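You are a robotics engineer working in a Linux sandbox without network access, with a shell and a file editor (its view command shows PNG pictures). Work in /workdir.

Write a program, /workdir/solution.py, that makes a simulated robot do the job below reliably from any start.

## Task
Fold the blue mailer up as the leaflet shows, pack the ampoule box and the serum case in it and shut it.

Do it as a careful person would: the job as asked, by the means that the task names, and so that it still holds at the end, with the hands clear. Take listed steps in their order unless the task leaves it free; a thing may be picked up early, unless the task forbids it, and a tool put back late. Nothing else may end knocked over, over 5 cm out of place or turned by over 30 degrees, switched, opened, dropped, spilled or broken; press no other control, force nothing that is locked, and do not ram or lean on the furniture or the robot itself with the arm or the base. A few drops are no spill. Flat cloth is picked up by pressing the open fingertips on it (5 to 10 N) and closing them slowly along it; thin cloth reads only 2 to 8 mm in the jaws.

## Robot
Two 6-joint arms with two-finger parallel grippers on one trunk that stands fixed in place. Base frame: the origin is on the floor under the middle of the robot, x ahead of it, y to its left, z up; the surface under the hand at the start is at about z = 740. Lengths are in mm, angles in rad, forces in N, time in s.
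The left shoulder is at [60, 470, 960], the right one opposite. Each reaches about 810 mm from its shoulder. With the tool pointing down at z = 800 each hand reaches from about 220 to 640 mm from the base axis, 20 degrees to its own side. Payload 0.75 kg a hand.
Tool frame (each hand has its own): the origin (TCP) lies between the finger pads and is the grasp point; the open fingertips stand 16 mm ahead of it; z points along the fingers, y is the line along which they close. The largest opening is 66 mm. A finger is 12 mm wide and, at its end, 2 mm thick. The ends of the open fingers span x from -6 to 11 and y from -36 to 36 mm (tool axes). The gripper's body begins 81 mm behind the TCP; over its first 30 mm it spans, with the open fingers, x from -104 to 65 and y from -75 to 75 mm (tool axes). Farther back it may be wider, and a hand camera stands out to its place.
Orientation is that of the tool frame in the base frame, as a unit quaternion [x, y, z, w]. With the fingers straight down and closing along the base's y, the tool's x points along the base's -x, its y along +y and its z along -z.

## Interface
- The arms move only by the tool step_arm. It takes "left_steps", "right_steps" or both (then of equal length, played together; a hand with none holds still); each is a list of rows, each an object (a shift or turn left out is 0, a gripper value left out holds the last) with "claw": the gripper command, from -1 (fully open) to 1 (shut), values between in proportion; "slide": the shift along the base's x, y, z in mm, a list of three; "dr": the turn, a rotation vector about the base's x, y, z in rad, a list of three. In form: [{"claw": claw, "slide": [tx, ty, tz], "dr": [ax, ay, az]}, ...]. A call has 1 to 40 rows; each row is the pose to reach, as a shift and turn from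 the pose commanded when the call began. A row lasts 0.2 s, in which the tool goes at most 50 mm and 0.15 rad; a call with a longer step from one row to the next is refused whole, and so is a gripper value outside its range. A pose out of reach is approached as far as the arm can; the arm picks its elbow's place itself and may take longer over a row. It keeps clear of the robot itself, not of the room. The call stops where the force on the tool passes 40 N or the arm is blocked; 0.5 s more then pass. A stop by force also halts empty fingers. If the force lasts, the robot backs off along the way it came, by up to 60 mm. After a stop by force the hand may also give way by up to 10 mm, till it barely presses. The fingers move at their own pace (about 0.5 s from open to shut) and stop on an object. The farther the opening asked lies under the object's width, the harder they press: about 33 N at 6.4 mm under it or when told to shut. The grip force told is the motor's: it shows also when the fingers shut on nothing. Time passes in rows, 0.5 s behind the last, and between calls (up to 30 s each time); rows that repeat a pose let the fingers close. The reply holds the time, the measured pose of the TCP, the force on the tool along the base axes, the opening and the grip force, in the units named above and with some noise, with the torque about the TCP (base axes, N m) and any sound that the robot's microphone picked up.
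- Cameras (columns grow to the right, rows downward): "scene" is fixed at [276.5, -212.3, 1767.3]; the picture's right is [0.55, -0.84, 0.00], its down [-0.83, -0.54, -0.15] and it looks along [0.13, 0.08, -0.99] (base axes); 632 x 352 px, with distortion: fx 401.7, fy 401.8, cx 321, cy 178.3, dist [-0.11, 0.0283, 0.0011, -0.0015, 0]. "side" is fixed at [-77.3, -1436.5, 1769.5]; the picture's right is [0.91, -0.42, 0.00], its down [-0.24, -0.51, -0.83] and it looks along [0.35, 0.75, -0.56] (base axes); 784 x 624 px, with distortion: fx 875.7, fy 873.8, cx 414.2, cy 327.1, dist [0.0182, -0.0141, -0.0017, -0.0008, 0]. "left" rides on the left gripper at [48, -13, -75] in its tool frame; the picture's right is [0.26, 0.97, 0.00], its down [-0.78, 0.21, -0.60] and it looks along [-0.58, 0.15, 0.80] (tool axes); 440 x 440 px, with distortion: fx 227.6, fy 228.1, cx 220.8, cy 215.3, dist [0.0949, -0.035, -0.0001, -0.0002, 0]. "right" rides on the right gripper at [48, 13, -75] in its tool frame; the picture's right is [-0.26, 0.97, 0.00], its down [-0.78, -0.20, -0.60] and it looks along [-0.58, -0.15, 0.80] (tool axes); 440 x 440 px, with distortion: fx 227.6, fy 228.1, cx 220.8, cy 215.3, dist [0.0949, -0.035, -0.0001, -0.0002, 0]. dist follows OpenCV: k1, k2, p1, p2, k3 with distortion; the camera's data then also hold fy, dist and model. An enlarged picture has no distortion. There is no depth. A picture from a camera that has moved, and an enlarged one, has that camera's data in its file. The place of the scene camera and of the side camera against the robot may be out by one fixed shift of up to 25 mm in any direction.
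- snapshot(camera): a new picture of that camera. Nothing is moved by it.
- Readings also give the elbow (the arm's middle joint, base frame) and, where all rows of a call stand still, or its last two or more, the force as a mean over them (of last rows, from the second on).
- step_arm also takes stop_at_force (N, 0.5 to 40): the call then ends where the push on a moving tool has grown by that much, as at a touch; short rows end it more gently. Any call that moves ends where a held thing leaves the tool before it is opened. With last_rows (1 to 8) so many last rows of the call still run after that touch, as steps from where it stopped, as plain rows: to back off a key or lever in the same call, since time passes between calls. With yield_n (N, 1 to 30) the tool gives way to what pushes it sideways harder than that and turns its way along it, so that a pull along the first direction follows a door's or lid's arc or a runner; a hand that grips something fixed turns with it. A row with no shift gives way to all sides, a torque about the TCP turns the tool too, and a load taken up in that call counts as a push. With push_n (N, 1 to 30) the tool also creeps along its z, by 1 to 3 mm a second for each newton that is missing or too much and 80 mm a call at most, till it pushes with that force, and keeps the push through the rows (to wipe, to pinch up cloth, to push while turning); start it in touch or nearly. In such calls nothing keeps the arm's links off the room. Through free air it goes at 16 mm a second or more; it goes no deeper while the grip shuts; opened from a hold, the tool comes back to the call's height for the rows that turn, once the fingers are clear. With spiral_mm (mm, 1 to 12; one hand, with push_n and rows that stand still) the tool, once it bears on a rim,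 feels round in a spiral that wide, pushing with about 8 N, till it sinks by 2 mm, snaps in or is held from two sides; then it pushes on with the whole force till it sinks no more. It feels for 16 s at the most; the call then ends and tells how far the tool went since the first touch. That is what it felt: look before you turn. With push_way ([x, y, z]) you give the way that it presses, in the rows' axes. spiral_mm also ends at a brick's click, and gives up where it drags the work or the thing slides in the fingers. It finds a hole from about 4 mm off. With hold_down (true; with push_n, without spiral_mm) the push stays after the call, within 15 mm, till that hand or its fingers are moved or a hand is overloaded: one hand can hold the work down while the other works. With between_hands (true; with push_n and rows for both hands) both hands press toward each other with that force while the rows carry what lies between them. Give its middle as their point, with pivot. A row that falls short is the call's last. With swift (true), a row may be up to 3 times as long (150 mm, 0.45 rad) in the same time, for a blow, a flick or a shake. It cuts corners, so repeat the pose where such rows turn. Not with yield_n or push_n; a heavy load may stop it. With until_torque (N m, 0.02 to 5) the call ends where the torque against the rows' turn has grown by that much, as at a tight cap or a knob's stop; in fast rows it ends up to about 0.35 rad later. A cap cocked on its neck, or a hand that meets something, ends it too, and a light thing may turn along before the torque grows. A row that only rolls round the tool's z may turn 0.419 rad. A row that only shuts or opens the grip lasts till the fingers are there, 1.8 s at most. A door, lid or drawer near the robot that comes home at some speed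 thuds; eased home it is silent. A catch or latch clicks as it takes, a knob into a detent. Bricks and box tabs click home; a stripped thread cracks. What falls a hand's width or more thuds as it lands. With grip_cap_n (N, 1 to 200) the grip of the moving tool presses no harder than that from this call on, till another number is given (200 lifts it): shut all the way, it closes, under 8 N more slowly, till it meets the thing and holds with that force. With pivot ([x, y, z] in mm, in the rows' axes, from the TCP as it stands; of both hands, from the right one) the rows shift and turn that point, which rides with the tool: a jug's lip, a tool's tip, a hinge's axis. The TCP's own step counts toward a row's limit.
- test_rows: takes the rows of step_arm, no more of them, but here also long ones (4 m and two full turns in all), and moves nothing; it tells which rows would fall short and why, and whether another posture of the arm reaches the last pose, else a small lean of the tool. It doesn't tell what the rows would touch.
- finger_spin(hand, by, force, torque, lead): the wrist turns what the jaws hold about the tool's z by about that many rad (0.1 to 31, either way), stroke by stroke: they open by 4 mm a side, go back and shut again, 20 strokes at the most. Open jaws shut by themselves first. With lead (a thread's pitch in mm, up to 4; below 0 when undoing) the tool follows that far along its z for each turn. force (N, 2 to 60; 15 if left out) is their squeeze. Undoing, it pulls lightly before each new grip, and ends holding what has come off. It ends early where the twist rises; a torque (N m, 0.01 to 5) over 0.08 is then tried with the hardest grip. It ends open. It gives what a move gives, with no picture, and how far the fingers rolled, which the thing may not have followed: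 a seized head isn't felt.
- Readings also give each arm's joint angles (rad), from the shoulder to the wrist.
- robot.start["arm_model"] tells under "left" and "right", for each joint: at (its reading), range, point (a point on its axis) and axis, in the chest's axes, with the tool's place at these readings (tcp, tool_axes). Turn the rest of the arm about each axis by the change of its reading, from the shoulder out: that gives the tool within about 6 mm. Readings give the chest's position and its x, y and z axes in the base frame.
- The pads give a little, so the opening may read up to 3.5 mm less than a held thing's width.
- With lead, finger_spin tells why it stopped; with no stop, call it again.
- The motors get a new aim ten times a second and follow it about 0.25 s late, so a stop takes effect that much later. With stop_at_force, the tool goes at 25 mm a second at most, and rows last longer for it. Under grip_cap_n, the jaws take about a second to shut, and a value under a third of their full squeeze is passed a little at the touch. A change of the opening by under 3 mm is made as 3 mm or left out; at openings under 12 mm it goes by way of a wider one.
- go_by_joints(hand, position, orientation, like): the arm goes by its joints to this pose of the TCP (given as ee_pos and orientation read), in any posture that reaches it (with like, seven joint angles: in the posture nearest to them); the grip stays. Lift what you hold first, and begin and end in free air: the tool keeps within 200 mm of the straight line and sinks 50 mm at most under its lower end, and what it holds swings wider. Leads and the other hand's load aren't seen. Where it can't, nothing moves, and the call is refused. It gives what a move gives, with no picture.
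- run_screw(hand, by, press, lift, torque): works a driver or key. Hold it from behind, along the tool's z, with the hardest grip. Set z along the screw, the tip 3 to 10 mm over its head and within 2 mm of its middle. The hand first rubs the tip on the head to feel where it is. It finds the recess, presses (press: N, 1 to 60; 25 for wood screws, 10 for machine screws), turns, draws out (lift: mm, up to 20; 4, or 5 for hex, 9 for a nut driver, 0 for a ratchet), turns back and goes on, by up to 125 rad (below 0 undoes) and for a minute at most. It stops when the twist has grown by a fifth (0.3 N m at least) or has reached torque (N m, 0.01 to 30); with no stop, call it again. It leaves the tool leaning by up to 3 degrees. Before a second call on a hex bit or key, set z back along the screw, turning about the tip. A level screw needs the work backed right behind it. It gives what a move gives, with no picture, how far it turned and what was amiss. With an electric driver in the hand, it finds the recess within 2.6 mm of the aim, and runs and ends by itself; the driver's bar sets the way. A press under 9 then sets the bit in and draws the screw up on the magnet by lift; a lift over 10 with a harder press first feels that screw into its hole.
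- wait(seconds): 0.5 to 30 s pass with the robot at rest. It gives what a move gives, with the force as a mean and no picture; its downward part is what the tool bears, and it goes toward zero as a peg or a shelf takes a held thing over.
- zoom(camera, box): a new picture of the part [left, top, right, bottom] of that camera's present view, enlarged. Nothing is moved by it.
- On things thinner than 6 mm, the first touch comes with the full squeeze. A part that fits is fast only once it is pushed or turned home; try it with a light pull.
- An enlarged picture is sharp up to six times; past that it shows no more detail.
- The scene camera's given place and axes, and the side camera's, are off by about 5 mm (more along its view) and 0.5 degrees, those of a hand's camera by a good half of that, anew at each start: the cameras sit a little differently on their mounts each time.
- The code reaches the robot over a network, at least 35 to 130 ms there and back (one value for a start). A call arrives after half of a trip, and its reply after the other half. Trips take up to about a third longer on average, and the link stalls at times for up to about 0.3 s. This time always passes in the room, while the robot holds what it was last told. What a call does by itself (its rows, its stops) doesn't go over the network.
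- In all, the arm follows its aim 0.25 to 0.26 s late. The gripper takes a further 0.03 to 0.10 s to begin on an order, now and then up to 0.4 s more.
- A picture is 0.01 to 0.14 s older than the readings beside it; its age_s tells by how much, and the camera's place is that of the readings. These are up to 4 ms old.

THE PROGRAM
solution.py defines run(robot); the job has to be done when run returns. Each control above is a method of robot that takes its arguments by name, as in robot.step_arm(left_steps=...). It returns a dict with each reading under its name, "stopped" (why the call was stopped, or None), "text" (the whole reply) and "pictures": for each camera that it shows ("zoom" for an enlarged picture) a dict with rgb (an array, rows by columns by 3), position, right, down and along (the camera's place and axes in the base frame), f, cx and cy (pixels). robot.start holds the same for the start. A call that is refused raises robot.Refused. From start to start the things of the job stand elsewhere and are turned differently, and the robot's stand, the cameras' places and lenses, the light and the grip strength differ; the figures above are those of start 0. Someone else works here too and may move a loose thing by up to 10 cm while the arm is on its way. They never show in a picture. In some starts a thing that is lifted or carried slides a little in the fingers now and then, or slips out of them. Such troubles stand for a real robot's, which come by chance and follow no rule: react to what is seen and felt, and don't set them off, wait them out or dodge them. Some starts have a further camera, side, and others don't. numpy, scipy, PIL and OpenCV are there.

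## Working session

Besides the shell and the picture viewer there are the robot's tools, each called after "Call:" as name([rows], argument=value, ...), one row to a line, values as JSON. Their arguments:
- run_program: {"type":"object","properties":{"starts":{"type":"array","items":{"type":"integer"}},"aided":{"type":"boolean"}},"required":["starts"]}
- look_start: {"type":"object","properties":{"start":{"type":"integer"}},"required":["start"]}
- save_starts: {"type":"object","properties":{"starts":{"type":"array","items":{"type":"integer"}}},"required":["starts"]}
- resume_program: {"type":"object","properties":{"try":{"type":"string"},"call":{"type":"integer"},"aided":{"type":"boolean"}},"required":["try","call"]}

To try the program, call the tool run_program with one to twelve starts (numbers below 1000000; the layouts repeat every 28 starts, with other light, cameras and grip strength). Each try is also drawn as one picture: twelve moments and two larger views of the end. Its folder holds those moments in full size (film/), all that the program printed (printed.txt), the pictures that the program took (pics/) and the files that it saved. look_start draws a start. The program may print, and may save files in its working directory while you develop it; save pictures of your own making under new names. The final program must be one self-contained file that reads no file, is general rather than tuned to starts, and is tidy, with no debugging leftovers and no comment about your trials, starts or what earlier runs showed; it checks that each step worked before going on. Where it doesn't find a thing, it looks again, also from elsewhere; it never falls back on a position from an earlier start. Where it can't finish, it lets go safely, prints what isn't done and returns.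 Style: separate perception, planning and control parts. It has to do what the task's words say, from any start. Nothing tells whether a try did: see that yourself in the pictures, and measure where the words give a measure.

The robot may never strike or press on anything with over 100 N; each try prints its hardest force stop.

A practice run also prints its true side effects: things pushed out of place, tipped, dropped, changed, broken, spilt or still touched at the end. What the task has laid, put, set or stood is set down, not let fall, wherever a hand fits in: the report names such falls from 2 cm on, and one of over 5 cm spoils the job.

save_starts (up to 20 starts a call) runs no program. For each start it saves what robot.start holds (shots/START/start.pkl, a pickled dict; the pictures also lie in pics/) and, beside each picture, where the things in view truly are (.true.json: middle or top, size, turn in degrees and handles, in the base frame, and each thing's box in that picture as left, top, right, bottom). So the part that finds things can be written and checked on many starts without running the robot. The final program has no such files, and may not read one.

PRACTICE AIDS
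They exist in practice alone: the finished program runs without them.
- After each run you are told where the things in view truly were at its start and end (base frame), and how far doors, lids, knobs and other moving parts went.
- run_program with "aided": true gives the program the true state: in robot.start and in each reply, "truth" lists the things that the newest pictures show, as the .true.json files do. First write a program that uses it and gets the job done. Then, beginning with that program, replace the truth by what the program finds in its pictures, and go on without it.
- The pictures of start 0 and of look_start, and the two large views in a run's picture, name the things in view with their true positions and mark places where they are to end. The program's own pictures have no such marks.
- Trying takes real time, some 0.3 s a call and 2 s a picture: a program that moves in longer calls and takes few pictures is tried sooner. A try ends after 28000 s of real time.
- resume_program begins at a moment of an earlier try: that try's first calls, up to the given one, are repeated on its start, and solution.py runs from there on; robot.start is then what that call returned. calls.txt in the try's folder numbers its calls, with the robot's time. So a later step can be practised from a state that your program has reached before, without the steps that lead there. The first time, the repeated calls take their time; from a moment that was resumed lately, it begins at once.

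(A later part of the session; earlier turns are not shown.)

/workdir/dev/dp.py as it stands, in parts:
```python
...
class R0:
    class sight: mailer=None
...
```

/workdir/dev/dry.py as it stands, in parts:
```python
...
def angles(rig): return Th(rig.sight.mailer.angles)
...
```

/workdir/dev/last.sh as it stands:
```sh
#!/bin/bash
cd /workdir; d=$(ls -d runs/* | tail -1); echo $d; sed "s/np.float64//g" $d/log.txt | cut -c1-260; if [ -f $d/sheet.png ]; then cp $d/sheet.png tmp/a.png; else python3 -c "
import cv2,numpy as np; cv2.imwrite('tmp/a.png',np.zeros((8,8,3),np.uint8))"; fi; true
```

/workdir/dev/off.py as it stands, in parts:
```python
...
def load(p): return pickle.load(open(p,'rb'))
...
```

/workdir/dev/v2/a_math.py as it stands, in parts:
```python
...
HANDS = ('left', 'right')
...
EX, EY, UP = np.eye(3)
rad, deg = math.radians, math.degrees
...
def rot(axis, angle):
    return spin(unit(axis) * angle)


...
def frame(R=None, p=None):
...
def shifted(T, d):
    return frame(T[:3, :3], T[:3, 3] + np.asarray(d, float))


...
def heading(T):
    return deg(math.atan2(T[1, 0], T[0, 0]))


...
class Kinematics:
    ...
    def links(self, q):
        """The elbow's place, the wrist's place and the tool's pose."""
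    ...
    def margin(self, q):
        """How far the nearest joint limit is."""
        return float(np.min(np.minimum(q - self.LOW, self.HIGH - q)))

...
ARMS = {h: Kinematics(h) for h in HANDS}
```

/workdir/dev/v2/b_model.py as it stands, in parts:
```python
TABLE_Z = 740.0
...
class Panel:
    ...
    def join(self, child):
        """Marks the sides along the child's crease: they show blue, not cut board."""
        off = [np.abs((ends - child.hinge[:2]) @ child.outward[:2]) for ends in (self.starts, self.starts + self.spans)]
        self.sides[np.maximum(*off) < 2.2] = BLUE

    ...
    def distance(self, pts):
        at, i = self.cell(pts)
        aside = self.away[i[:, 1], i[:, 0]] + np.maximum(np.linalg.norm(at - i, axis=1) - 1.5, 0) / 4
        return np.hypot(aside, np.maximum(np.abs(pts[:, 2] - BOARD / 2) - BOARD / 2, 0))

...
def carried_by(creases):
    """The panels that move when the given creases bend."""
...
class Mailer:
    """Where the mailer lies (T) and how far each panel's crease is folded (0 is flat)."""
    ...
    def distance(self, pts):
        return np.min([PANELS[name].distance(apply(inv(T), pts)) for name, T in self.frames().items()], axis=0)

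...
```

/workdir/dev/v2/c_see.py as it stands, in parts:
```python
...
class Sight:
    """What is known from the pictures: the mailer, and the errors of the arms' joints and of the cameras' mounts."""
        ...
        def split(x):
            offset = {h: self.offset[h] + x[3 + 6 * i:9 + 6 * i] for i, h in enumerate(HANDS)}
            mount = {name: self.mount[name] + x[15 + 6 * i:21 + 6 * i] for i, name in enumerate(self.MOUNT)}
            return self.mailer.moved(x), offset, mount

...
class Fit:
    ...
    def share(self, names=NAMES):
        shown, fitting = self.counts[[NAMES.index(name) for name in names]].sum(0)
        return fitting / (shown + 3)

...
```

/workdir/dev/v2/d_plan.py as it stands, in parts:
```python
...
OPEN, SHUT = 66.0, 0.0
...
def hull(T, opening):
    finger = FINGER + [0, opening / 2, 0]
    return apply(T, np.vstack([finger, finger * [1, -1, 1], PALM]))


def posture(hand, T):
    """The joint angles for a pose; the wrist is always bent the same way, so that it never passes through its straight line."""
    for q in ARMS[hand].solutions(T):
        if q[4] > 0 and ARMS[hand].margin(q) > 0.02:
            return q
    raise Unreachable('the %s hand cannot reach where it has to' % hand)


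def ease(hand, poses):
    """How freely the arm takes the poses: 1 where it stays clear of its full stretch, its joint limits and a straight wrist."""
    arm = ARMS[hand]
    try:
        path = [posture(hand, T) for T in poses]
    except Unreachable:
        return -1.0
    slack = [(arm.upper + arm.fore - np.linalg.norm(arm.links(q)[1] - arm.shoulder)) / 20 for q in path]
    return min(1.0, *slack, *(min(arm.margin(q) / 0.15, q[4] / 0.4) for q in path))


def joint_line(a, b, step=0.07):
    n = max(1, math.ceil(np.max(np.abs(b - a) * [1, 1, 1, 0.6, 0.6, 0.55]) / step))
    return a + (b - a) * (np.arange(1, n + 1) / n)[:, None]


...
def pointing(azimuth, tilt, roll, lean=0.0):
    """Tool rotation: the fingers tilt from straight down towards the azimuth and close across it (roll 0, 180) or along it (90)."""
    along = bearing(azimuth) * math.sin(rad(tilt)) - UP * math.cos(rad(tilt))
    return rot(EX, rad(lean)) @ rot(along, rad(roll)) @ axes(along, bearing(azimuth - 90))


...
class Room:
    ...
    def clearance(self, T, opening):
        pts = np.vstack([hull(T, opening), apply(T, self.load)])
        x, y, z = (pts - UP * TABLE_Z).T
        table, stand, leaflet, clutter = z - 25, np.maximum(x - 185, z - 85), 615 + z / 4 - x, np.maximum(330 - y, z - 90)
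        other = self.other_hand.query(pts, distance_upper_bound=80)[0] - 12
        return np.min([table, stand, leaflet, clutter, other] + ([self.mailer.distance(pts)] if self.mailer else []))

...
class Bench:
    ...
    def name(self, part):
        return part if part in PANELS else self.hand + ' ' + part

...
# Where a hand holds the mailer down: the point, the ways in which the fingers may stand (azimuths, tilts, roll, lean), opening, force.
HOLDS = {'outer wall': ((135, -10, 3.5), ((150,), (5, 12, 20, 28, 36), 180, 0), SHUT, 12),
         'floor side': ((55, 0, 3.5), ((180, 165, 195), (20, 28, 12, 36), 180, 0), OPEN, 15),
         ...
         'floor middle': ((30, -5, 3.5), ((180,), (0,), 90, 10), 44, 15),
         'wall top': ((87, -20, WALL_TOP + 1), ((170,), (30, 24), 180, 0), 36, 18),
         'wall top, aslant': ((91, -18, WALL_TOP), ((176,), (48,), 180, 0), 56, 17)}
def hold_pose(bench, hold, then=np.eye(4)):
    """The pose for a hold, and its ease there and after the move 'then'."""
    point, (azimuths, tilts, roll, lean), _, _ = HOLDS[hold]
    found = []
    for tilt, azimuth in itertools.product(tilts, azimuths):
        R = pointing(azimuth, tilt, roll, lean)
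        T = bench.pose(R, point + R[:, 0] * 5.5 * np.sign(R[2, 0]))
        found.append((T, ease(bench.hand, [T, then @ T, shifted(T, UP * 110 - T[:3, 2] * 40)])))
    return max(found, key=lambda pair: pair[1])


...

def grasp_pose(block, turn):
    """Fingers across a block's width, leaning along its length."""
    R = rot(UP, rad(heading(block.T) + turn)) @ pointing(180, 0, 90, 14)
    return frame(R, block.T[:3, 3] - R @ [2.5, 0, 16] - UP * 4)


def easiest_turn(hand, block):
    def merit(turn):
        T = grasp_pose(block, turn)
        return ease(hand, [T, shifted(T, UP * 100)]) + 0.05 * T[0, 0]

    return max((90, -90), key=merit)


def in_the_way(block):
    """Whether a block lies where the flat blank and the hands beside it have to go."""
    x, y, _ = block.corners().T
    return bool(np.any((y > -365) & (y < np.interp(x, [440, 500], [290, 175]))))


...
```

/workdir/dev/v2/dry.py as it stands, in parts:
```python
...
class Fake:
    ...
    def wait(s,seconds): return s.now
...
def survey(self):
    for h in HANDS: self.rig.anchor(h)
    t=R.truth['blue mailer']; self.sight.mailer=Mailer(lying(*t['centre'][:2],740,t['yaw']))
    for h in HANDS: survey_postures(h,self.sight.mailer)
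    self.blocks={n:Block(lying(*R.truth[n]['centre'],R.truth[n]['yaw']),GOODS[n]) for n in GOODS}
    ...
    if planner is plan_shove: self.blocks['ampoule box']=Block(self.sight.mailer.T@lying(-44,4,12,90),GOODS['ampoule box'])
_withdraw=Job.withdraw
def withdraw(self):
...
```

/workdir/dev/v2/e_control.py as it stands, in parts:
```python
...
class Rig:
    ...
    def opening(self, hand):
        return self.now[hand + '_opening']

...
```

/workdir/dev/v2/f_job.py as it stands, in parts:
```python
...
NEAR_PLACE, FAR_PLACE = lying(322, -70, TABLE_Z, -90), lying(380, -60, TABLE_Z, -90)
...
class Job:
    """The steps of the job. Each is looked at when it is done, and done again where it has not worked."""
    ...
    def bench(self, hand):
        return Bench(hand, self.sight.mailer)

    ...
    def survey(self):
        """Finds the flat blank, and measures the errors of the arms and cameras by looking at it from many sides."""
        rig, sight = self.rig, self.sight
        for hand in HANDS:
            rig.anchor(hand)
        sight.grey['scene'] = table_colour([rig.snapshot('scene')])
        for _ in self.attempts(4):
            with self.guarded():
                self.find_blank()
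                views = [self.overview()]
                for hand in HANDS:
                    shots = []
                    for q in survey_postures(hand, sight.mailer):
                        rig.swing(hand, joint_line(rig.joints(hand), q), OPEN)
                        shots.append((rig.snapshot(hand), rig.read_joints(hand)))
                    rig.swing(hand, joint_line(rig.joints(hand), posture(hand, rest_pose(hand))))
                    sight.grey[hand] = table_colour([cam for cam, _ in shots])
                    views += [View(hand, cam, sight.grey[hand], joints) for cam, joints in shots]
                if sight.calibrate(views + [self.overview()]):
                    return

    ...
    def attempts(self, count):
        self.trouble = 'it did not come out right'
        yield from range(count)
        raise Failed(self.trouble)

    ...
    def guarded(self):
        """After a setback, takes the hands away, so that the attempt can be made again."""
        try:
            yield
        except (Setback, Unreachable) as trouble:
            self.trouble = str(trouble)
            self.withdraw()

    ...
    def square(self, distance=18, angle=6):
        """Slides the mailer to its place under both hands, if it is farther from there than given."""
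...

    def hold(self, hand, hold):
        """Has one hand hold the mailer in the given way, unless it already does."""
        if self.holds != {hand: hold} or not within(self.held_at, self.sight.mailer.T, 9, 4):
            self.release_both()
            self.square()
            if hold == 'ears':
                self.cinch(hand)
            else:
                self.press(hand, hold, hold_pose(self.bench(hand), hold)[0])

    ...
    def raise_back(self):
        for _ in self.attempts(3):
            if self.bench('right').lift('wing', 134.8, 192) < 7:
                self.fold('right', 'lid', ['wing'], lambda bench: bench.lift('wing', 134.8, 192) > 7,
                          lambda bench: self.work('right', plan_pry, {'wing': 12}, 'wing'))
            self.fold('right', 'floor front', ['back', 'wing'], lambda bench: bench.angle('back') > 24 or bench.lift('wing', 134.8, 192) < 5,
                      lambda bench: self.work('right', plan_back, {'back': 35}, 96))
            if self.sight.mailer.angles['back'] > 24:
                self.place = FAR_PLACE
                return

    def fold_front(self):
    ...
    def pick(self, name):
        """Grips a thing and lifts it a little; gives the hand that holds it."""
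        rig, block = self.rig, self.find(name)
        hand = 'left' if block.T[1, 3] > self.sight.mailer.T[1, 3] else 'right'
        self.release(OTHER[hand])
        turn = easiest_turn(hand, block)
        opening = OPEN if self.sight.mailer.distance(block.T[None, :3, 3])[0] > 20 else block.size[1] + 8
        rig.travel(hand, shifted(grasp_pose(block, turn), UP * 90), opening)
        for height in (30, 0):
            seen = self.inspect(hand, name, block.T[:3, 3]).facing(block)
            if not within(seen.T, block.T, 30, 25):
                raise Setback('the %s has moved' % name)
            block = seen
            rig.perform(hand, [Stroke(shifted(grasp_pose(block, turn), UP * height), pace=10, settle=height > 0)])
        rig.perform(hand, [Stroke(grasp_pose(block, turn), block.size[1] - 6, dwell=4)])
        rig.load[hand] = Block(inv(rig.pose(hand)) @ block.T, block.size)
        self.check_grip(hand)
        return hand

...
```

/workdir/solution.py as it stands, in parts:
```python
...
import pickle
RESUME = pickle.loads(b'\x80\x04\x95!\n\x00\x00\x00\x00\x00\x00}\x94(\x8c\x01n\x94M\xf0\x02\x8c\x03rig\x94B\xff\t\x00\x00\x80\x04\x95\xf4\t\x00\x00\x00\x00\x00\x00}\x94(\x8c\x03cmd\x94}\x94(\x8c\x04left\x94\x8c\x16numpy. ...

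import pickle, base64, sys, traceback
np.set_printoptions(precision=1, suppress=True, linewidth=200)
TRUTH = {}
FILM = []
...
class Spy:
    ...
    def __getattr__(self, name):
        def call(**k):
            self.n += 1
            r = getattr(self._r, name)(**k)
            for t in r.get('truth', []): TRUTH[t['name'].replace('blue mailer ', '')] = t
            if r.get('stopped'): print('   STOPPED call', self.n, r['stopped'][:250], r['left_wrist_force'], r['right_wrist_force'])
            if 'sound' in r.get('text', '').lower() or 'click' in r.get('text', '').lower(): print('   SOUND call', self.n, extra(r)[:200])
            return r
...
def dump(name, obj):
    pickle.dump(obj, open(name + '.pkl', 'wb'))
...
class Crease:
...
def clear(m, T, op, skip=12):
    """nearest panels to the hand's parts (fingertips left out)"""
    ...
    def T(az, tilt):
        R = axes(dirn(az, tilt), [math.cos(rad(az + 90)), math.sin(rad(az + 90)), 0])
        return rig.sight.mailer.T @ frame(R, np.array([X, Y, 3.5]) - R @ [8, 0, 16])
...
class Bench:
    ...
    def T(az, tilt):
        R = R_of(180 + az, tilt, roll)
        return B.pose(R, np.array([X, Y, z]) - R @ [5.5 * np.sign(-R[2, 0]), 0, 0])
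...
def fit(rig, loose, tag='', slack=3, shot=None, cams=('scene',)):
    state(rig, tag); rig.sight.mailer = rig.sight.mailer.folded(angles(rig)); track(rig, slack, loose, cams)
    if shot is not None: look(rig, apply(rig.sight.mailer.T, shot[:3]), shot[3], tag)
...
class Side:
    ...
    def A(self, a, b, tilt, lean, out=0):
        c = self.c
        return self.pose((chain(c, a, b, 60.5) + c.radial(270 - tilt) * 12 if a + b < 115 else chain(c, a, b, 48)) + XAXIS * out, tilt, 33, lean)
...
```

```bash
cd /workdir/dev/v2; python3 dry.py 0 0 1 2 3 4 5 6 7 8 9 10 11 12 13 2>&1 | cut -c1-220 | grep -v "fold_front\|cinch\|The mailer\|calls" | head -70
cat > z_dev.py <<'E'


# ---------------------------------------------------------------- development only
import pickle, sys, traceback, time
np.set_printoptions(precision=1, suppress=True, linewidth=200)
TRUTH, MARKS, LOOKS, FRESH = {}, {}, [], {}
def short(n): return ''.join(w[0] for w in n.split()).upper() if ' ' in n else n
def mine(n): return n.replace('blue mailer ', '').replace(' wall top', ' top').replace(' wall', '').replace('lid wing', 'wing').replace(' flap', '')
class Spy:
    def __init__(self, robot):
        self._r = robot; self.start = robot.start; self.Refused = robot.Refused; self.n = RESUME['n'] if RESUME else 0; self.t = 0
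    def __getattr__(self, name):
        def call(**k):
            self.n += 1
            r = getattr(self._r, name)(**k); self.t = r.get('time', self.t)
            for t in r.get('truth', []): TRUTH[mine(t['name'])] = FRESH[mine(t['name'])] = t
            if r.get('stopped'): print('   STOPPED call', self.n, r['stopped'][:110], r['left_wrist_force'], r['right_wrist_force'], [f.name for f in traceback.extract_stack()[-7:-3]])
            for l in r.get('text', '').split('\n'):
                if l.startswith('heard'): print('   call', self.n, l[:80])
            return r
        return call
def told(job, names=()):
    m = job.sight.mailer; t = FRESH.get('blue mailer'); s = 'at %.0f %.0f %.0f' % (*m.T[:2, 3], heading(m.T))
    if t: s += ' err %.1f %.1f %.1f' % (*(m.T[:2, 3] - t['centre'][:2]), heading(m.T) - t['yaw']) + (' TILT %d' % t['tilt'] if t['tilt'] else '')
    tr = {n: t['now'] for n, t in FRESH.items() if 'now' in t}; A = dict(m.angles)
    for h in HANDS:
        A[h + ' inner'] += A.pop(h + ' top')
        if h + ' inner' in tr: tr[h + ' inner'] += TRUTH.get(h + ' top', {}).get('now', 0)
    names = list(names) + [n.replace('outer', 'inner') for n in names if 'outer' in n]
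    for n in A:
        if n in names or (n in tr and abs(tr[n] - A[n]) > 5): s += ' %s%s=%.0f/%s' % ('' if n in names else '*', short(n), A[n], '%.0f' % tr[n] if n in tr else '?')
    return s
_follow = Sight.follow
def follow(self, views, guess, doubts, whole):
    t0 = time.process_time(); fit = _follow(self, views, guess, doubts, whole); self.last = (fit, len(views), time.process_time() - t0)
    LOOKS.append(dict(n=SPY.n, views=[(v.name, cv2.imencode('.png', v.cam.rgb)[1], v.cam.T, v.cam.K, v.cam.dist, v.joints) for v in views], guess=(guess.T, guess.angles), doubts=[list(w[0])[0] for w in doubts],
                      truth=dict(FRESH), old=dict(TRUTH), sight=(self.grey, self.offset, self.mount), fit=(fit.mailer.T, fit.mailer.angles)))
    return fit
Sight.follow = follow
_look = Job.look
def look(self, hand, parts=(), *a, **k):
    FRESH.clear()
    try: _look(self, hand, parts, *a, **k)
    finally:
        names = [self.bench(hand).name(p) for p in parts]; fit, n, cpu = self.sight.last
        print(' %d look %s v%d sh %.2f%s' % (SPY.n, hand[0], n, fit.share(), ''.join(' %.2f~%.1f' % (fit.share(carried_by([k])), fit.error[k]) for k in names)), told(self, names))
Job.look = look
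def wrap_log(cls, name, text):
    f = getattr(cls, name)
    def g(self, *a, **k):
        print(' %d' % SPY.n, text(self, *a)); return f(self, *a, **k)
    setattr(cls, name, g)
wrap_log(Job, 'work', lambda s, h, p, o, *a: '> %s %s %s' % (h, p.__name__[5:], a or ''))
wrap_log(Job, 'press', lambda s, h, hold, T: '> %s holds %s' % (h, hold))
wrap_log(Job, 'withdraw', lambda s: 'WITHDRAW ' + getattr(s, 'trouble', '')[:90])
wrap_log(Job, 'check_grip', lambda s, h: 'grip %.1f' % s.rig.opening(h))
_block = Sight.block
def block(self, views, name, near, *a):
    b = _block(self, views, name, near, *a); t = TRUTH.get(name)
    LOOKS.append(dict(n=SPY.n, views=[(v.name, cv2.imencode('.png', v.cam.rgb)[1], v.cam.T, v.cam.K, v.cam.dist, v.joints) for v in views], guess=(self.mailer.T, self.mailer.angles), block=(name, near), old=dict(TRUTH), sight=(self.grey, self.offset, self.mount)))
    print(' %d  %s' % (SPY.n, name), None if b is None else '%s %.0f' % (b.T[:3, 3], heading(b.T)), t and ('true', t['centre'], t['yaw'], t['tilt']))
    return b
Sight.block = block
def mark(job, index):
    rig, S = job.rig, job.sight; rig.wait(0.5)
    MARKS[index] = dict(n=SPY.n, index=index, state=pickle.dumps(({k: v for k, v in rig.__dict__.items() if k in ('cmd', 'aim', 'bias', 'way', 'cap')}, (S.grey, S.offset, S.mount), S.mailer and (S.mailer.T, S.mailer.angles),
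                                                                  {k: v for k, v in job.__dict__.items() if k not in ('rig', 'sight')})))
    pickle.dump(MARKS, open('marks.pkl', 'wb'))
_stages = Job.stages
def stages(job):
    first = 0
    if RESUME:
        r, (job.sight.grey, job.sight.offset, job.sight.mount), m, j = pickle.loads(RESUME['state']); job.rig.__dict__.update(r); job.__dict__.update(j); job.sight.mailer = Mailer(*m); first = RESUME['index']
    def wrapped(i, name, f):
        def g():
            if i > first: mark(job, i)
            print('== %d %s (call %d, t %.0f)' % (i, name, SPY.n, SPY.t)); sys.stdout.flush(); f()
        return name, g
    return [wrapped(i, n, f) for i, (n, f) in enumerate(_stages(job)) if first <= i <= LAST]
Job.stages = stages
_run = run
def run(robot):
    global SPY
    SPY = Spy(robot); f = open('log.txt', 'w'); old = sys.stdout; sys.stdout = f
    try: _run(SPY)
    except Exception: traceback.print_exc(file=f)
    finally:
        print('end call', SPY.n, 't %.0f cpu %.0f' % (SPY.t, time.process_time())); sys.stdout = old; f.close(); pickle.dump(LOOKS, open('looks.pkl', 'wb'))
        print(''.join(open('log.txt').readlines()[-4:])[-300:])
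E
cat > mk.py <<'E'
#!/usr/bin/env python3
"""mk.py final | mk.py [last stage] [run stage] : assemble solution.py"""
import sys,pickle,glob,py_compile
D='/workdir/dev/v2/'
src=''.join(open(D+f).read() for f in ('a_math.py','b_model.py','c_see.py','d_plan.py','e_control.py','f_job.py'))
if sys.argv[1:2]!=['final']:
    res=None
    if len(sys.argv)>2:
        d=glob.glob('/workdir/runs/%03d_*'%int(sys.argv[2]))[0]; res=pickle.load(open(d+'/marks.pkl','rb'))[int(sys.argv[3])]
        print('try',d.split('/')[-1],'call',res['n'])
    src+='\nimport pickle\nRESUME = pickle.loads(%r)\nLAST = %d\n'%(pickle.dumps(res),int(sys.argv[1]) if len(sys.argv)>1 else 99)+open(D+'z_dev.py').read()
open('/workdir/solution.py','w').write(src); py_compile.compile('/workdir/solution.py',doraise=True); print('ok')
E
chmod +x mk.py; ./mk.py
```

```text
start 0
   raise_back/hold/press: ['left'] ['stand 11.09']
   pack_ampoules/pack/set_down/travel: route left short 9
   pack_ampoules/release/travel: route left short 1
   pack_serum/pack/set_down/travel: route right short 10
start 0
   make_room: carried ampoule box
start 1
   make_room: carried ampoule box
start 2
   make_room: carried ampoule box
   make_room/square/press: ['left'] ['stand -16.30']
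   make_room/square/press: ['left'] ['stand -16.80']
   make_room/square: ['left', 'right'] ['stand -15.15']
start 3
   make_room/pick: ['left'] ['stand 8.35']
   make_room/pick: ['left'] ['stand -21.65']
   make_room/set_down: ['left'] ['stand -7.65']
   make_room: carried ampoule box
start 4
   make_room: carried ampoule box
   make_room/square/press: ['right'] ['stand 6.45']
   make_room/square/press: ['right'] ['stand 3.65']
   make_room/square: ['left', 'right'] ['stand 5.59']
start 5
   make_room: carried ampoule box
start 6
   make_room: carried ampoule box
start 7
   make_room/pick: ['left'] ['stand 8.35']
   make_room/pick: ['left'] ['stand -14.78']
   make_room/set_down: ['left'] ['stand -7.65']
   make_room: carried ampoule box
start 8
   make_room: carried ampoule box
   make_room/square/press: ['left'] ['stand 3.88']
   make_room/square: ['left', 'right'] ['stand 8.15']
start 9
   make_room: carried ampoule box
start 10
   make_room: carried ampoule box
start 11
   make_room/pick: ['left'] ['stand 8.74']
   make_room/pick: ['left'] ['stand 5.35']
   make_room/set_down: ['left'] ['stand 11.47']
   make_room: carried ampoule box
   make_room/square/press: ['right'] ['stand 3.20']
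   make_room/square/press: ['right'] ['stand -8.45']
   make_room/square: ['left', 'right'] ['stand 0.35']
start 12
   make_room: carried ampoule box
start 13
   make_room: carried ampoule box
ok
```

```bash
cd /workdir; python3 - <<'E'
import cv2,glob,numpy as np
ims=[]
for s in (2,3,7,11):
    f=glob.glob(f'shots/{s}/pics/*side.png')
    im=cv2.imread(f[0]) if f else cv2.imread(glob.glob(f'shots/{s}/pics/*scene.png')[0])
    ims.append(cv2.resize(im,(700,520)))
cv2.imwrite('tmp/a.png',np.vstack([np.hstack(ims[:2]),np.hstack(ims[2:])]))
E
```

```text
(no output)
```

View /workdir/tmp/a.png

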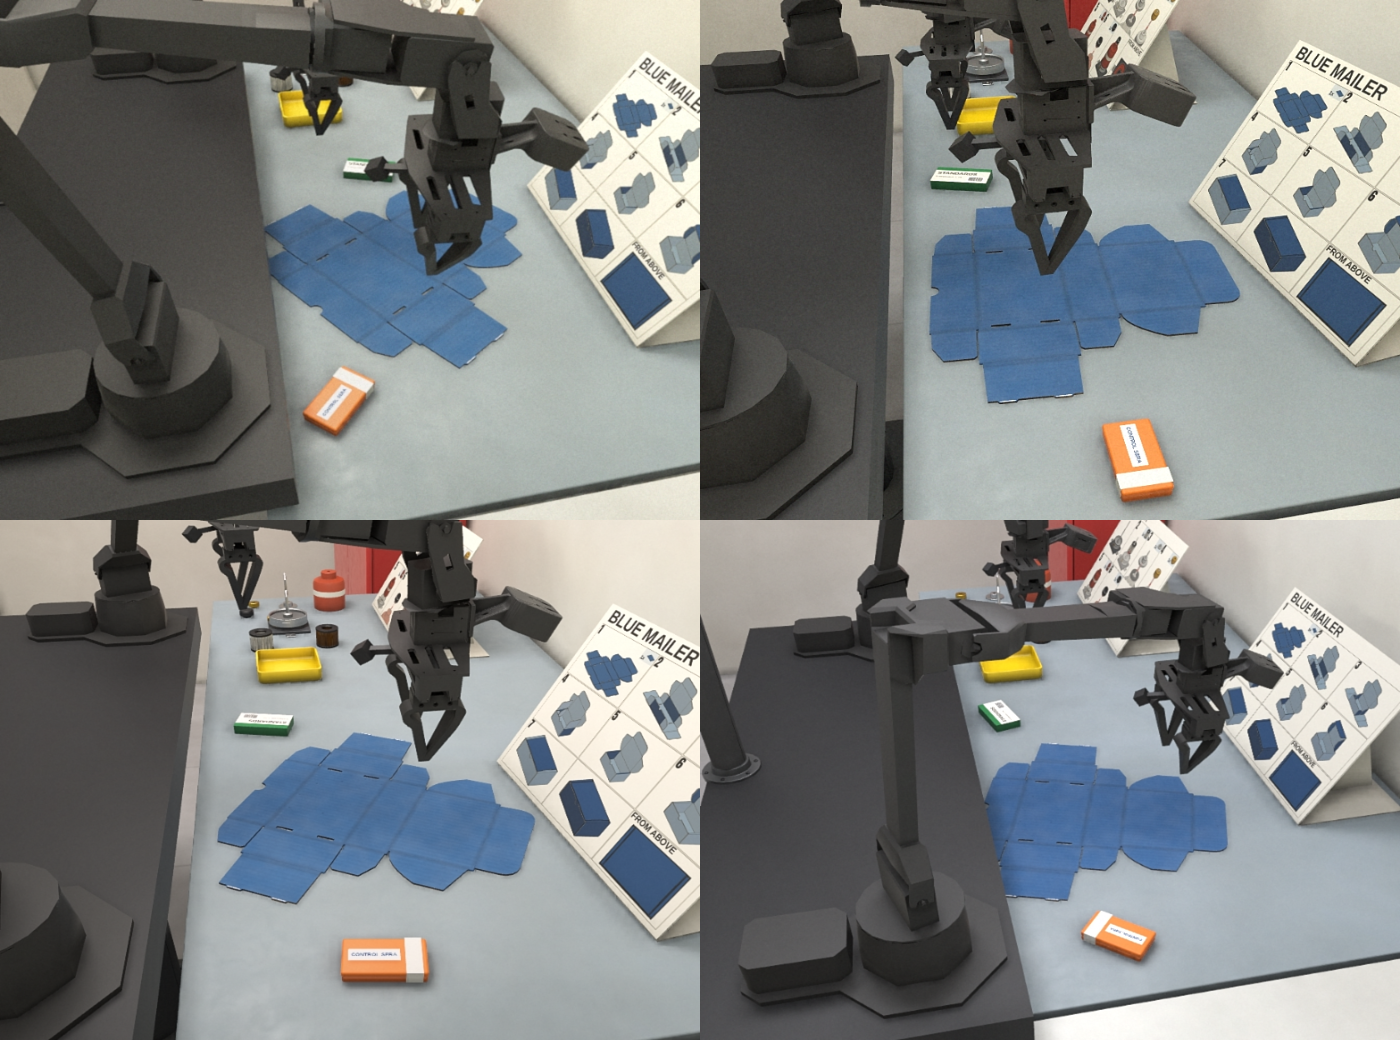

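```bash
cd /workdir/dev/v2; cat > sub.py <<'E'
def sub(f,a,b):
    s=open('/workdir/dev/v2/'+f).read(); assert s.count(a)==1,(f,s.count(a),a); open('/workdir/dev/v2/'+f,'w').write(s.replace(a,b))
def between(f,a,b,new):
    s=open('/workdir/dev/v2/'+f).read(); i=s.index(a); j=s.index(b,i+1); open('/workdir/dev/v2/'+f,'w').write(s[:i]+new+s[j:])
E
python3 - <<'E'
from sub import *
between('d_plan.py','def ease(','def joint_line','''def off_fixtures(pts):
    """How far points are from the robot's stand, the leaflet, and the things at the table's left end."""
    x, y, z = (pts - UP * TABLE_Z).T
    return np.min([np.maximum(x - 183, z - 92), 640 + z / 4 - x, np.maximum(330 - y, z - 90)])


def ease(hand, poses):
    """How freely the arm takes the poses: 1 where it is clear of the fixtures, its full stretch, its limits and a straight wrist."""
    arm = ARMS[hand]
    try:
        path = [posture(hand, T) for T in poses]
    except Unreachable:
        return -9.0
    slack = [(arm.upper + arm.fore - np.linalg.norm(arm.links(q)[1] - arm.shoulder)) / 20 for q in path]
    return min(1.0, *slack, *(min(arm.margin(q) / 0.15, q[4] / 0.4) for q in path), *(off_fixtures(hull(T, OPEN)) / 15 for T in poses))


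''')
sub('d_plan.py','''        x, y, z = (pts - UP * TABLE_Z).T
        table, stand, leaflet, clutter = z - 25, np.maximum(x - 185, z - 85), 615 + z / 4 - x, np.maximum(330 - y, z - 90)
        other = self.other_hand.query(pts, distance_upper_bound=80)[0] - 12
        return np.min([table, stand, leaflet, clutter, other] + ([self.mailer.distance(pts)] if self.mailer else []))''',
'''        table, other = pts[:, 2].min() - TABLE_Z - 25, self.other_hand.query(pts, distance_upper_bound=80)[0].min() - 12
        return min(table, other, off_fixtures(pts), self.mailer.distance(pts).min() if self.mailer else np.inf)''')
sub('d_plan.py',"((150,), (5, 12, 20, 28, 36), 180, 0), SHUT","((150, 180, 210, 240), (5, 12, 20, 28, 36), 180, 0), SHUT")
sub('d_plan.py',"itertools.product(tilts, azimuths):\n        R = pointing(azimuth, tilt, roll, lean)","itertools.product(tilts, azimuths):\n        R = pointing(azimuth, tilt, roll, lean)")
between('d_plan.py','def grasp_pose(','def in_the_way','''def grasp_pose(block, way):
    """Fingers across a block's width; way tells which of its ends the hand faces, and how far the hand leans along it."""
    R = rot(UP, rad(heading(block.T) + way[0])) @ pointing(180, 0, 90, way[1])
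    return frame(R, block.T[:3, 3] - R @ [2.5, 0, 16] - UP * 4)


def easiest_way(hand, block):
    def merit(way):
        T = grasp_pose(block, way)
        return ease(hand, [T, shifted(T, UP * 100)]) + 0.05 * T[0, 0] + 0.02 * way[1]

    return max(itertools.product((90, -90), (14, 5, -4)), key=merit)


''')
s=open('f_job.py').read().replace('turn = easiest_turn(','way = easiest_way(').replace('grasp_pose(block, turn)','grasp_pose(block, way)'); open('f_job.py','w').write(s)
sub('f_job.py','''            if self.sight.mailer.angles['back'] > 24:
                self.place = FAR_PLACE
                return
''','''            if self.sight.mailer.angles['back'] > 24:
                return self.move_to(FAR_PLACE)
''')
sub('f_job.py','''        for _ in self.attempts(4):
            with self.guarded():
                self.look('right')
                self.square(12, 3)
                return
''','''        self.move_to(NEAR_PLACE)
''')
sub('f_job.py','''    def hold(self, hand, hold):''','''    def move_to(self, place):
        self.place = place
        for _ in self.attempts(4):
            with self.guarded():
                self.look('right')
                return self.square(9, 3)

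    def hold(self, hand, hold):''')
E
python3 dry.py 0 0 1 2 3 4 5 6 7 8 9 10 11 12 13 2>&1 | cut -c1-220 | grep -v "fold_front\|cinch\|The mailer\|calls\|carried" | tr '\n' '|'; ./mk.py
```

```text
start 0|   pack_ampoules/pack/set_down/travel: route left short 9|   pack_ampoules/release/travel: route left short 1|   pack_serum/pack/set_down/travel: route right short 10|start 0|start 1|start 2|start 3|start 4|start 5|start 6|start 7|start 8|start 9|start 10|start 11|   make_room/pick: ['left'] ['stand 8.74']|   make_room/pick: ['left'] ['stand 5.35']|   make_room/set_down: ['left'] ['stand 11.47']|start 12|start 13|ok
```

Call:
run_program(starts=[1], aided=true)

```text
start 1: the program ran to its end; ended at 1322 s after 570 calls; force stops 5, the hardest at 40 N; side effects: none; picture: runs/057_start1/film.png
truly, at the start (base frame, mm): blue mailer middle [380.0, -159.0, 741.0], turned -94.0 degrees; ampoule box middle [359.0, 198.0, 749.0], turned 43.0 degrees; blue mailer inside top [384.0, -160.0, 743.0], turned -94.0 degrees; serum case middle [412.0, -496.0, 749.0], turned 93.0 degrees; blue mailer left inner wall middle [392.0, 31.0, 741.0], turned to 0.0 degrees (shut 90.0, open 0.0); blue mailer left wall top middle [390.0, -2.0, 741.0], turned to 0.0 degrees (shut 90.0, open 0.0); blue mailer left outer wall middle [388.0, -36.0, 741.0], turned to -0.0 degrees (shut 90.0, open 0.0); blue mailer left front ear middle [299.0, -38.0, 741.0], turned to -0.0 degrees (shut 90.0, open 0.0); blue mailer right inner wall middle [367.0, -350.0, 741.0], turned to 0.0 degrees (shut 90.0, open 0.0); blue mailer right wall top middle [369.0, -317.0, 741.0], turned to 0.0 degrees (shut 90.0, open 0.0); blue mailer left back ear middle [475.0, -49.0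, 741.0], turned to 0.0 degrees (shut 90.0, open 0.0); blue mailer right outer wall middle [372.0, -283.0, 741.0], turned to -0.0 degrees (shut 90.0, open 0.0); blue mailer right back ear middle [460.0, -281.0, 741.0], turned to 0.0 degrees (shut 90.0, open 0.0); blue mailer right front ear middle [284.0, -269.0, 741.0], turned to -0.0 degrees (shut 90.0, open 0.0); blue mailer front wall middle [291.0, -154.0, 741.0], turned to 0.0 degrees (shut 90.0, open 0.0); blue mailer back wall middle [469.0, -165.0, 741.0], turned to -0.0 degrees (shut 90.0, open 0.0)
truly, at the end (base frame, mm): blue mailer middle [376.0, -53.0, 741.0], turned -89.0 degrees; ampoule box middle [549.0, 247.0, 749.0], turned 45.0 degrees; blue mailer inside top [380.0, -53.0, 743.0], turned -89.0 degrees; serum case middle [412.0, -496.0, 749.0], turned 93.0 degrees; scrap tray middle [360.0, 410.0, 755.0], turned -90.0 degrees; element middle [310.0, 555.0, 762.0], turned -90.0 degrees; clogged element middle [460.0, 560.0, 762.0], turned -90.0 degrees; blue mailer right inner wall middle [378.0, -237.0, 763.0], turned to 4.3 degrees (shut 90.0, open 0.0); blue mailer right wall top middle [377.0, -210.0, 744.0], turned to 31.3 degrees (shut 90.0, open 0.0); blue mailer right lid wing middle [488.0, -156.0, 849.0], turned to 15.9 degrees (shut 90.0, open 0.0); blue mailer right front ear middle [331.0, -150.0, 778.0], turned to 74.0 degrees (shut 90.0, open 0.0); blue mailer right outer wall middle [377.0, -177.0, 742.0], turned to 0.4 degrees (shut 90.0, open 0.0); blue mailer right back ear middle [428.0, -150.0, 779.0], turned to 72.2 degrees (shut 90.0, open 0.0); blue mailer left inner wall middle [374.0, 138.0, 747.0], turned to 3.4 degrees (shut 90.0, open 0.0); blue mailer left wall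 top middle [375.0, 105.0, 742.0], turned to 5.6 degrees (shut 90.0, open 0.0); blue mailer tuck flap middle [533.0, -51.0, 919.0], turned to 0.1 degrees (shut 90.0, open 0.0)
truly, parts that move: blue mailer left inner wall turns from 90 (shut) to 0 (open) degrees: 0 at the start, 0 to 17.3 on the way, 3.4 at the end; blue mailer left wall top turns from 90 (shut) to 0 (open) degrees: 0 at the start, 0 to 24.3 on the way, 5.6 at the end; blue mailer left outer wall turns from 90 (shut) to 0 (open) degrees: -0 at the start, -1.8 to 11.4 on the way, 0.1 at the end; blue mailer left front ear turns from 90 (shut) to 0 (open) degrees: -0 at the start, -0.8 to 141.1 on the way, 72.3 at the end; blue mailer right inner wall turns from 90 (shut) to 0 (open) degrees: 0 at the start, 0 to 17.3 on the way, 4.3 at the end; blue mailer right wall top turns from 90 (shut) to 0 (open) degrees: 0 at the start, 0 to 31.6 on the way, 31.3 at the end; blue mailer left back ear turns from 90 (shut) to 0 (open) degrees: 0 at the start, -0.5 to 149.5 on the way, 76.7 at the end; blue mailer right outer wall turns from 90 (shut) to 0 (open) degrees: -0 at the start, -0.1 to 10.6 on the way, 0.4 at the end
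 the measured one.
Not done: rolling the right wall; rolling the left wall; packing the ampoule box; packing the serum case; folding the lid's flaps; shutting the lid.
 564 WITHDRAW stopped in row 7 (right hand): the force on the tool passed its limit at 40 N (the reading
end call 570 t 1322 cpu 89
```

```bash
cd /workdir; cat runs/057_start1/log.txt | sed 's/np.float64//g' | cut -c1-200
```

```text
== 0 finding the mailer (call 1, t 0)
== 1 making room (call 42, t 86)
 45  ampoule box [357.  194.5 749. ] 43 ('true', [359.0, 198.0, 749.0], 43.0, 0)
 47  ampoule box [357. 195. 749.] 42 ('true', [359.0, 198.0, 749.0], 43.0, 0)
 51  ampoule box [360. 201. 749.] 44 ('true', [359.0, 198.0, 749.0], 43.0, 0)
 54  ampoule box [361. 201. 749.] 44 ('true', [359.0, 198.0, 749.0], 43.0, 0)
 56 grip 50.5
 57 grip 50.5
 59 grip 50.5
 67  ampoule box [551. 254. 749.] 45 ('true', [549.0, 247.0, 749.0], 45.0, 0)
 69  serum case [ 412. -498.  749.] 92 ('true', [412.0, -496.0, 749.0], 93.0, 0)
 72 look r v2 sh 0.95 at 382 -156 -94 err 1.9 2.5 0.2
 73 > left holds outer wall
 77 > right holds outer wall
 88 look r v2 sh 0.95 at 333 -76 -90 err 3.0 3.8 -0.3
 89 > left holds outer wall
 93 > right holds outer wall
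 104 look r v2 sh 0.94 at 327 -74 -90 err 2.1 3.2 -0.2
== 2 easing the side flaps (call 105, t 190)
 106 > right holds floor side
 113 look l v2 sh 0.94 0.88~0.7 at 326 -73 -90 err 0.8 3.9 -0.1 LO=-0/0 LI=1/1
 113 > left pry ('inner',)
 128 look l v2 sh 0.95 0.90~0.7 at 326 -74 -90 err 0.9 2.9 -0.2 LO=0/0 LI=13/12
 131 > left holds floor side
 138 look r v2 sh 0.95 0.85~0.7 at 325 -75 -90 err 2.0 2.7 -0.3 RO=-1/0 RI=3/1
 138 > right pry ('inner',)
 153 look r v2 sh 0.95 0.83~0.7 at 325 -74 -90 err 1.7 2.9 -0.5 RO=-1/0 RI=13/13
== 3 raising the back wall (call 154, t 285)
 157 > left holds lid
 164 look r v2 sh 0.95 0.95~0.8 at 322 -74 -90 err 1.1 0.9 -0.5 RW=0/0
 164 > right pry ('wing',)
 179 look r v2 sh 0.95 0.91~1.1 at 322 -74 -90 err 1.1 0.4 -0.3 RW=15/15
 182 > left holds floor front
 189 look r v2 sh 0.95 0.97~0.6 0.92~0.8 at 322 -72 -90 err 0.8 2.1 -0.3 back=-1/-0 RW=15/15
 189 > right back (96,)
 200 look r v2 sh 0.93 0.95~0.9 0.81~1.0 at 322 -72 -90 err 1.5 1.5 -0.2 back=36/37 RW=17/17
 203 look r v2 sh 0.92 at 323 -70 -90 err 2.6 2.3 -0.3
 206 > left holds outer wall
 210 > right holds outer wall
 221 look r v2 sh 0.95 at 374 -60 -89 err 2.5 3.0 -0.2
== 4 folding the front wall (call 222, t 438)
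 223 > left holds floor back
 230 look r v2 sh 0.96 0.98~0.7 at 375 -59 -89 err 3.0 3.7 -0.3 front=-1/0
 230 > right pry ('front',)
 245 look r v2 sh 0.91 0.86~0.6 at 376 -59 -89 err 2.7 2.8 0.2 front=13/14
 245 > right front 
 255 look r v2 sh 0.91 0.86~0.4 at 375 -59 -89 err 1.8 2.7 0.4 front=69/68
== 5 folding the back wall (call 256, t 513)
 259 > left holds inner wall
 266 look r v2 sh 0.93 0.94~0.9 0.73~1.2 at 373 -58 -88 err 1.9 0.9 -0.4 back=33/? *LI=11/1 RW=13/16
 266 > right back (142,)
 275 look r v2 sh 0.95 0.97~0.6 0.82~0.9 at 371 -57 -89 err 1.5 1.2 0.5 back=61/? *LI=11/1 RW=16/17
== 6 folding the ears in (call 276, t 572)
 279 > left holds floor middle
 286 look r v2 sh 0.97 0.99~0.7 0.85~0.9 at 370 -55 -89 err 1.5 2.4 0.4 back=61/60 RBE=0/-1
 286 > right ear ('back',)
 293 look r v2 sh 0.97 0.98~0.8 0.89~0.4 at 370 -55 -89 err 1.4 0.8 0.4 back=48/48 RBE=73/73
 296 look r v2 sh 0.89 0.74~0.5 0.78~0.7 at 371 -53 -89 err 1.6 2.7 0.3 front=69/68 RFE=-3/-1
 296 > right ear ('front',)
 303 look r v2 sh 0.95 0.85~0.4 0.80~0.7 at 370 -53 -89 err 2.4 3.1 0.3 front=57/56 RFE=72/74
 306 > right holds floor middle
 313 look l v2 sh 0.96 0.97~0.7 0.94~0.8 at 369 -51 -89 err 0.5 3.2 0.4 back=49/48 LBE=-0/-0
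 313 > left ear ('back',)
 320 look l v2 sh 0.95 0.96~0.8 0.94~0.5 at 369 -51 -89 err 0.0 3.2 0.4 back=47/46 LBE=76/77
 323 look l v2 sh 0.93 0.86~0.4 0.90~0.5 at 370 -50 -89 err 0.7 4.4 0.4 front=57/56 LFE=-1/-1
 323 > left ear ('front',)
 330 look l v2 sh 0.92 0.83~0.4 0.68~0.9 at 369 -50 -89 err 0.4 4.1 0.4 front=55/54 LFE=72/72
== 7 rolling the right wall (call 331, t 702)
 334 > right holds floor middle
 341 look l v2 sh 0.89 0.92~0.9 0.94~0.4 at 370 -50 -89 err 1.5 3.5 0.4 front=55/54 back=48/46
 341 > left cinch 
 353 look r v2 sh 0.94 0.96~0.7 0.94~0.3 at 372 -51 -89 err 3.0 2.5 0.2 front=88/90 back=81/81
 356 look r v2 sh 0.94 0.86~0.7 at 371 -50 -89 err 1.7 3.6 0.1 RO=-0/? RI=13/13
 356 > right raise_side 
 366 look r v2 sh 0.92 0.90~0.7 at 371 -50 -89 err 2.1 4.2 0.2 RO=1/? RI=34/35
 366 > right raise_side 
 376 look r v2 sh 0.92 0.92~0.7 at 371 -50 -89 err 2.3 4.4 0.2 RO=1/? RI=35/36
 376 > right raise_side 
   STOPPED call 380 stopped in row 7 (right hand): the force on the tool passed its limit at 40 N (the readings are from after the [0.1, -0.2, 1.6] [-1.3, 2.9, 1.0] ['fold', 'act', 'g', 'work']
 380 WITHDRAW stopped in row 7 (right hand): the force on the tool passed its limit at 40 N (the reading
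 388 > right holds floor middle
 398 look l v3 sh 0.73 0.77~0.7 0.52~0.3 at 371 -50 -89 err 0.8 2.2 0.3 front=69/69 back=60/60 *LFE=102/72 *LBE=98/77
 398 > left cinch 
 410 look r v2 sh 0.92 0.91~0.7 0.91~0.3 at 374 -50 -89 err 3.9 2.9 0.1 front=91/92 back=83/83 *LFE=100/72 *LBE=100/80
 413 look r v2 sh 0.92 0.93~0.7 at 373 -49 -89 err 2.9 4.0 -0.0 *LFE=100/73 *LBE=100/81 RO=1/? RI=35/36
 413 > right raise_side 
   STOPPED call 417 stopped in row 7 (right hand): the force on the tool passed its limit at 40 N (the readings are from after the [0.8, 0.9, 2.8] [1.0, 1.4, -1.5] ['fold', 'act', 'g', 'work']
 417 WITHDRAW stopped in row 7 (right hand): the force on the tool passed its limit at 40 N (the reading
 425 > right holds floor middle
 435 look l v3 sh 0.75 0.81~0.7 0.52~0.3 at 373 -50 -89 err 0.5 2.4 0.1 front=69/69 back=62/61 *LFE=100/72 *LBE=98/77
 435 > left cinch 
 447 look r v2 sh 0.93 0.93~0.7 0.91~0.3 at 376 -50 -89 err 4.0 2.0 -0.2 front=91/92 back=86/86 *LFE=100/75 *LBE=100/81
 450 look r v2 sh 0.91 0.90~0.7 at 374 -49 -89 err 2.2 3.3 -0.2 *LFE=100/75 *LBE=100/81 RO=1/? RI=36/36
 450 > right raise_side 
   STOPPED call 454 stopped in row 7 (right hand): the force on the tool passed its limit at 40 N (the readings are from after the [-0.9, -0.5, 2.9] [-0.7, 3.0, 2.0] ['fold', 'act', 'g', 'work']
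 454 WITHDRAW stopped in row 7 (right hand): the force on the tool passed its limit at 40 N (the reading
 462 > right holds floor middle
 473 look l v3 sh 0.75 0.80~0.7 0.52~0.3 at 374 -49 -89 err 1.1 2.9 -0.0 front=69/69 back=61/61 *LFE=100/72 *LBE=98/77
 473 > left cinch 
 485 look r v2 sh 0.94 0.93~0.7 0.91~0.3 at 377 -50 -89 err 3.3 2.0 -0.3 front=91/92 back=85/84 *LFE=100/74 *LBE=100/81
 488 look r v2 sh 0.91 0.90~0.7 at 376 -48 -89 err 1.7 3.5 -0.4 *LFE=100/74 *LBE=100/81 RO=1/? RI=35/36
 488 > right raise_side 
   STOPPED call 492 stopped in row 7 (right hand): the force on the tool passed its limit at 40 N (the readings are from after the [0.2, 0.8, 2.1] [0.1, 1.4, 1.5] ['fold', 'act', 'g', 'work']
 492 WITHDRAW stopped in row 7 (right hand): the force on the tool passed its limit at 40 N (the reading
 500 > right holds floor middle
 511 look l v3 sh 0.75 0.81~0.7 0.51~0.3 at 376 -49 -89 err 0.8 2.9 -0.2 front=69/69 back=62/61 *LFE=100/72 *LBE=98/77
 511 > left cinch 
 523 look r v2 sh 0.92 0.91~0.7 0.90~0.3 at 379 -50 -90 err 4.0 2.1 -0.5 front=90/91 back=87/86 *LFE=100/75 *LBE=100/81
 526 look r v2 sh 0.91 0.91~0.7 at 377 -48 -90 err 2.2 3.6 -0.6 *LFE=100/75 *LBE=100/81 RO=1/? RI=36/36
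 526 > right raise_side 
   STOPPED call 530 stopped in row 7 (right hand): the force on the tool passed its limit at 40 N (the readings are from after the [0.0, 0.2, 3.1] [-0.8, 2.2, 2.0] ['fold', 'act', 'g', 'work']
 530 WITHDRAW stopped in row 7 (right hand): the force on the tool passed its limit at 40 N (the reading
 538 > right holds floor middle
 549 look l v3 sh 0.75 0.80~0.7 0.54~0.3 at 377 -49 -89 err 0.7 2.6 -0.3 front=69/69 back=62/61 *LFE=100/72 *LBE=98/77
 549 > left cinch 
 561 look r v2 sh 0.93 0.93~0.7 0.91~0.3 at 380 -50 -90 err 3.7 2.6 -0.6 front=89/90 back=85/85 *LFE=100/76 *LBE=100/81
 564 look r v2 sh 0.92 0.96~0.7 at 378 -49 -90 err 2.1 3.8 -0.7 *LFE=100/76 *LBE=100/82 RO=1/? RI=35/36
Stopped while rolling the right wall: stopped in row 7 (right hand): the force on the tool passed its limit at 40 N (the readings are from after the stop); the commanded pose is now the measured one.
Not done: rolling the right wall; rolling the left wall; packing the ampoule box; packing the serum case; folding the lid's flaps; shutting the lid.
 564 WITHDRAW stopped in row 7 (right hand): the force on the tool passed its limit at 40 N (the reading
end call 570 t 1322 cpu 89
```

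```bash
cd /workdir; grep -A3 -E '^\[A ' runs/046_*/log.txt runs/049_*/log.txt | sed 's/np.float64//g;s/.*log.txt.//' | cut -c1-200 | head -24; grep -E 'B140' runs/04[6789]_*/log.txt | cut -c1-220; sed -n 355,368p runs/057_start1/calls.txt | tr '\n' ' '; ls runs/057_start1/pics | sed -n '200,215p' | tr '\n' ' '; ls runs/057_start1/film
```

```text
[A 35 50] t=521 ([382.0, -57.0, 744.0], -90.0, 1) BW=82 FW=88 LBE=103 LFE=104 LOW=2 LWT=5 RFE=81 RIW=20 RLW=14 ROW=27 RWT=38
   r tip [155.2 -11.9  89.3] aim [152.4 -12.   90.1] F [ 3.5 -0.4 -5.4] q 1.46 0.80 2.40 op 66.0  
[A 75 75] t=524 ([382.0, -57.0, 741.0], -90.0, 0) BW=82 FW=89 LBE=101 LFE=102 RFE=90 RIW=15 RLW=14 ROW=90 RWT=33
   r tip [ 64.9 -10.8  93.6] aim [ 65.7 -12.   92.1] F [ 4.8 -4.9  4.3] q 1.39 0.61 2.69 op 65.8  
[A 92 106] t=527 ([382.0, -57.0, 741.0], -90.0, 0) BW=83 FW=89 LBE=101 LFE=102 RBE=90 RFE=90 RIW=38 ROW=90 RWT=70
   r tip [ 37.6 -10.5  54.4] aim [ 39.5 -12.   53.1] F [ 5.6 -5.2  4.2] q 1.42 0.53 2.69 op 65.8  
[rest] t=532 ([382.0, -57.0, 741.0], -90.0, 0) BW=83 FW=89 LBE=101 LFE=102 LIW=3 LWT=5 RIW=17 RLW=14 RWT=35
   track [382.  -55.6] yaw -89.7 [472. 378.] {'B': (83, (0.1)), 'F': (89, (0.3))}
--
[A 35 50] t=612 ([377.0, -54.0, 743.0], -92.0, 1) FW=87 LFE=82 LIW=15 LOW=41 LWT=22 RBE=90 RFE=90 RIW=99 RLW=14 ROW=90 RWT=80
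   l tip [-153.3  -18.    87.2] aim [-152.4  -18.    90.1] F [-2.9 -0.9 -4.7] q 1.51 0.66 2.57 op 66.0  
[A 91 100] t=617 ([376.0, -55.0, 742.0], -92.0, 0) FW=87 LFE=90 LIW=14 LOW=90 LWT=85 RBE=90 RFE=90 RIW=99 RLW=14 ROW=90 RWT=81
   l tip [-39.4 -17.1  57.8] aim [-39.5 -18.   59.2] F [-7.1 -5.8  3.8] q 1.48 0.50 2.79 op 65.5  
[rest] t=621 ([376.0, -55.0, 742.0], -92.0, 0) BW=88 FW=87 LIW=6 LWT=43 RBE=90 RFE=90 RIW=99 RLW=14 ROW=90 RWT=81
   track [378.  -54.5] yaw -91.8 [365. 255.] {'B': (88, (0.1)), 'F': (87, (0.3))}
runs/046_start1/log.txt:[B140] t=560 ([382.0, -57.0, 741.0], -90.0, 0) BW=83 FW=89 LBE=101 LFE=102 LWT=5 RBE=90 RIW=58 RLW=14 ROW=90 RWT=80
runs/049_start1/log.txt:[B140] t=645 ([375.0, -55.0, 741.0], -91.0, 0) BW=88 FW=88 LBE=90 LFE=90 LIW=31 LOW=90 LWT=99 RBE=90 RFE=90 RIW=98 RLW=14 ROW=90 RWT=81
355 763.3 s zoom 356 763.4 s snapshot 357 773.7 s step_arm 358 777.1 s step_arm 359 778.5 s step_arm 360 780.5 s step_arm 361 788.3 s step_arm 362 792.1 s step_arm 363 800.8 s step_arm 364 804.6 s step_arm 365 804.7 s zoom 366 804.8 s snapshot 367 815.2 s step_arm 368 818.2 s step_arm 377_left.png 383_zoom.json 383_zoom.png 388_zoom.json 388_zoom.png 389_left.json 389_left.png 400_zoom.json 400_zoom.png 401_right.json 401_right.png 403_zoom.json 403_zoom.png 404_right.json 404_right.png 414_zoom.json 00_0s.png
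01_39s.png
02_87s.png
03_119s.png
04_197s.png
05_314s.png
06_500s.png
07_621s.png
08_774s.png
09_948s.png
10_1135s.png
11_1322s.png
```

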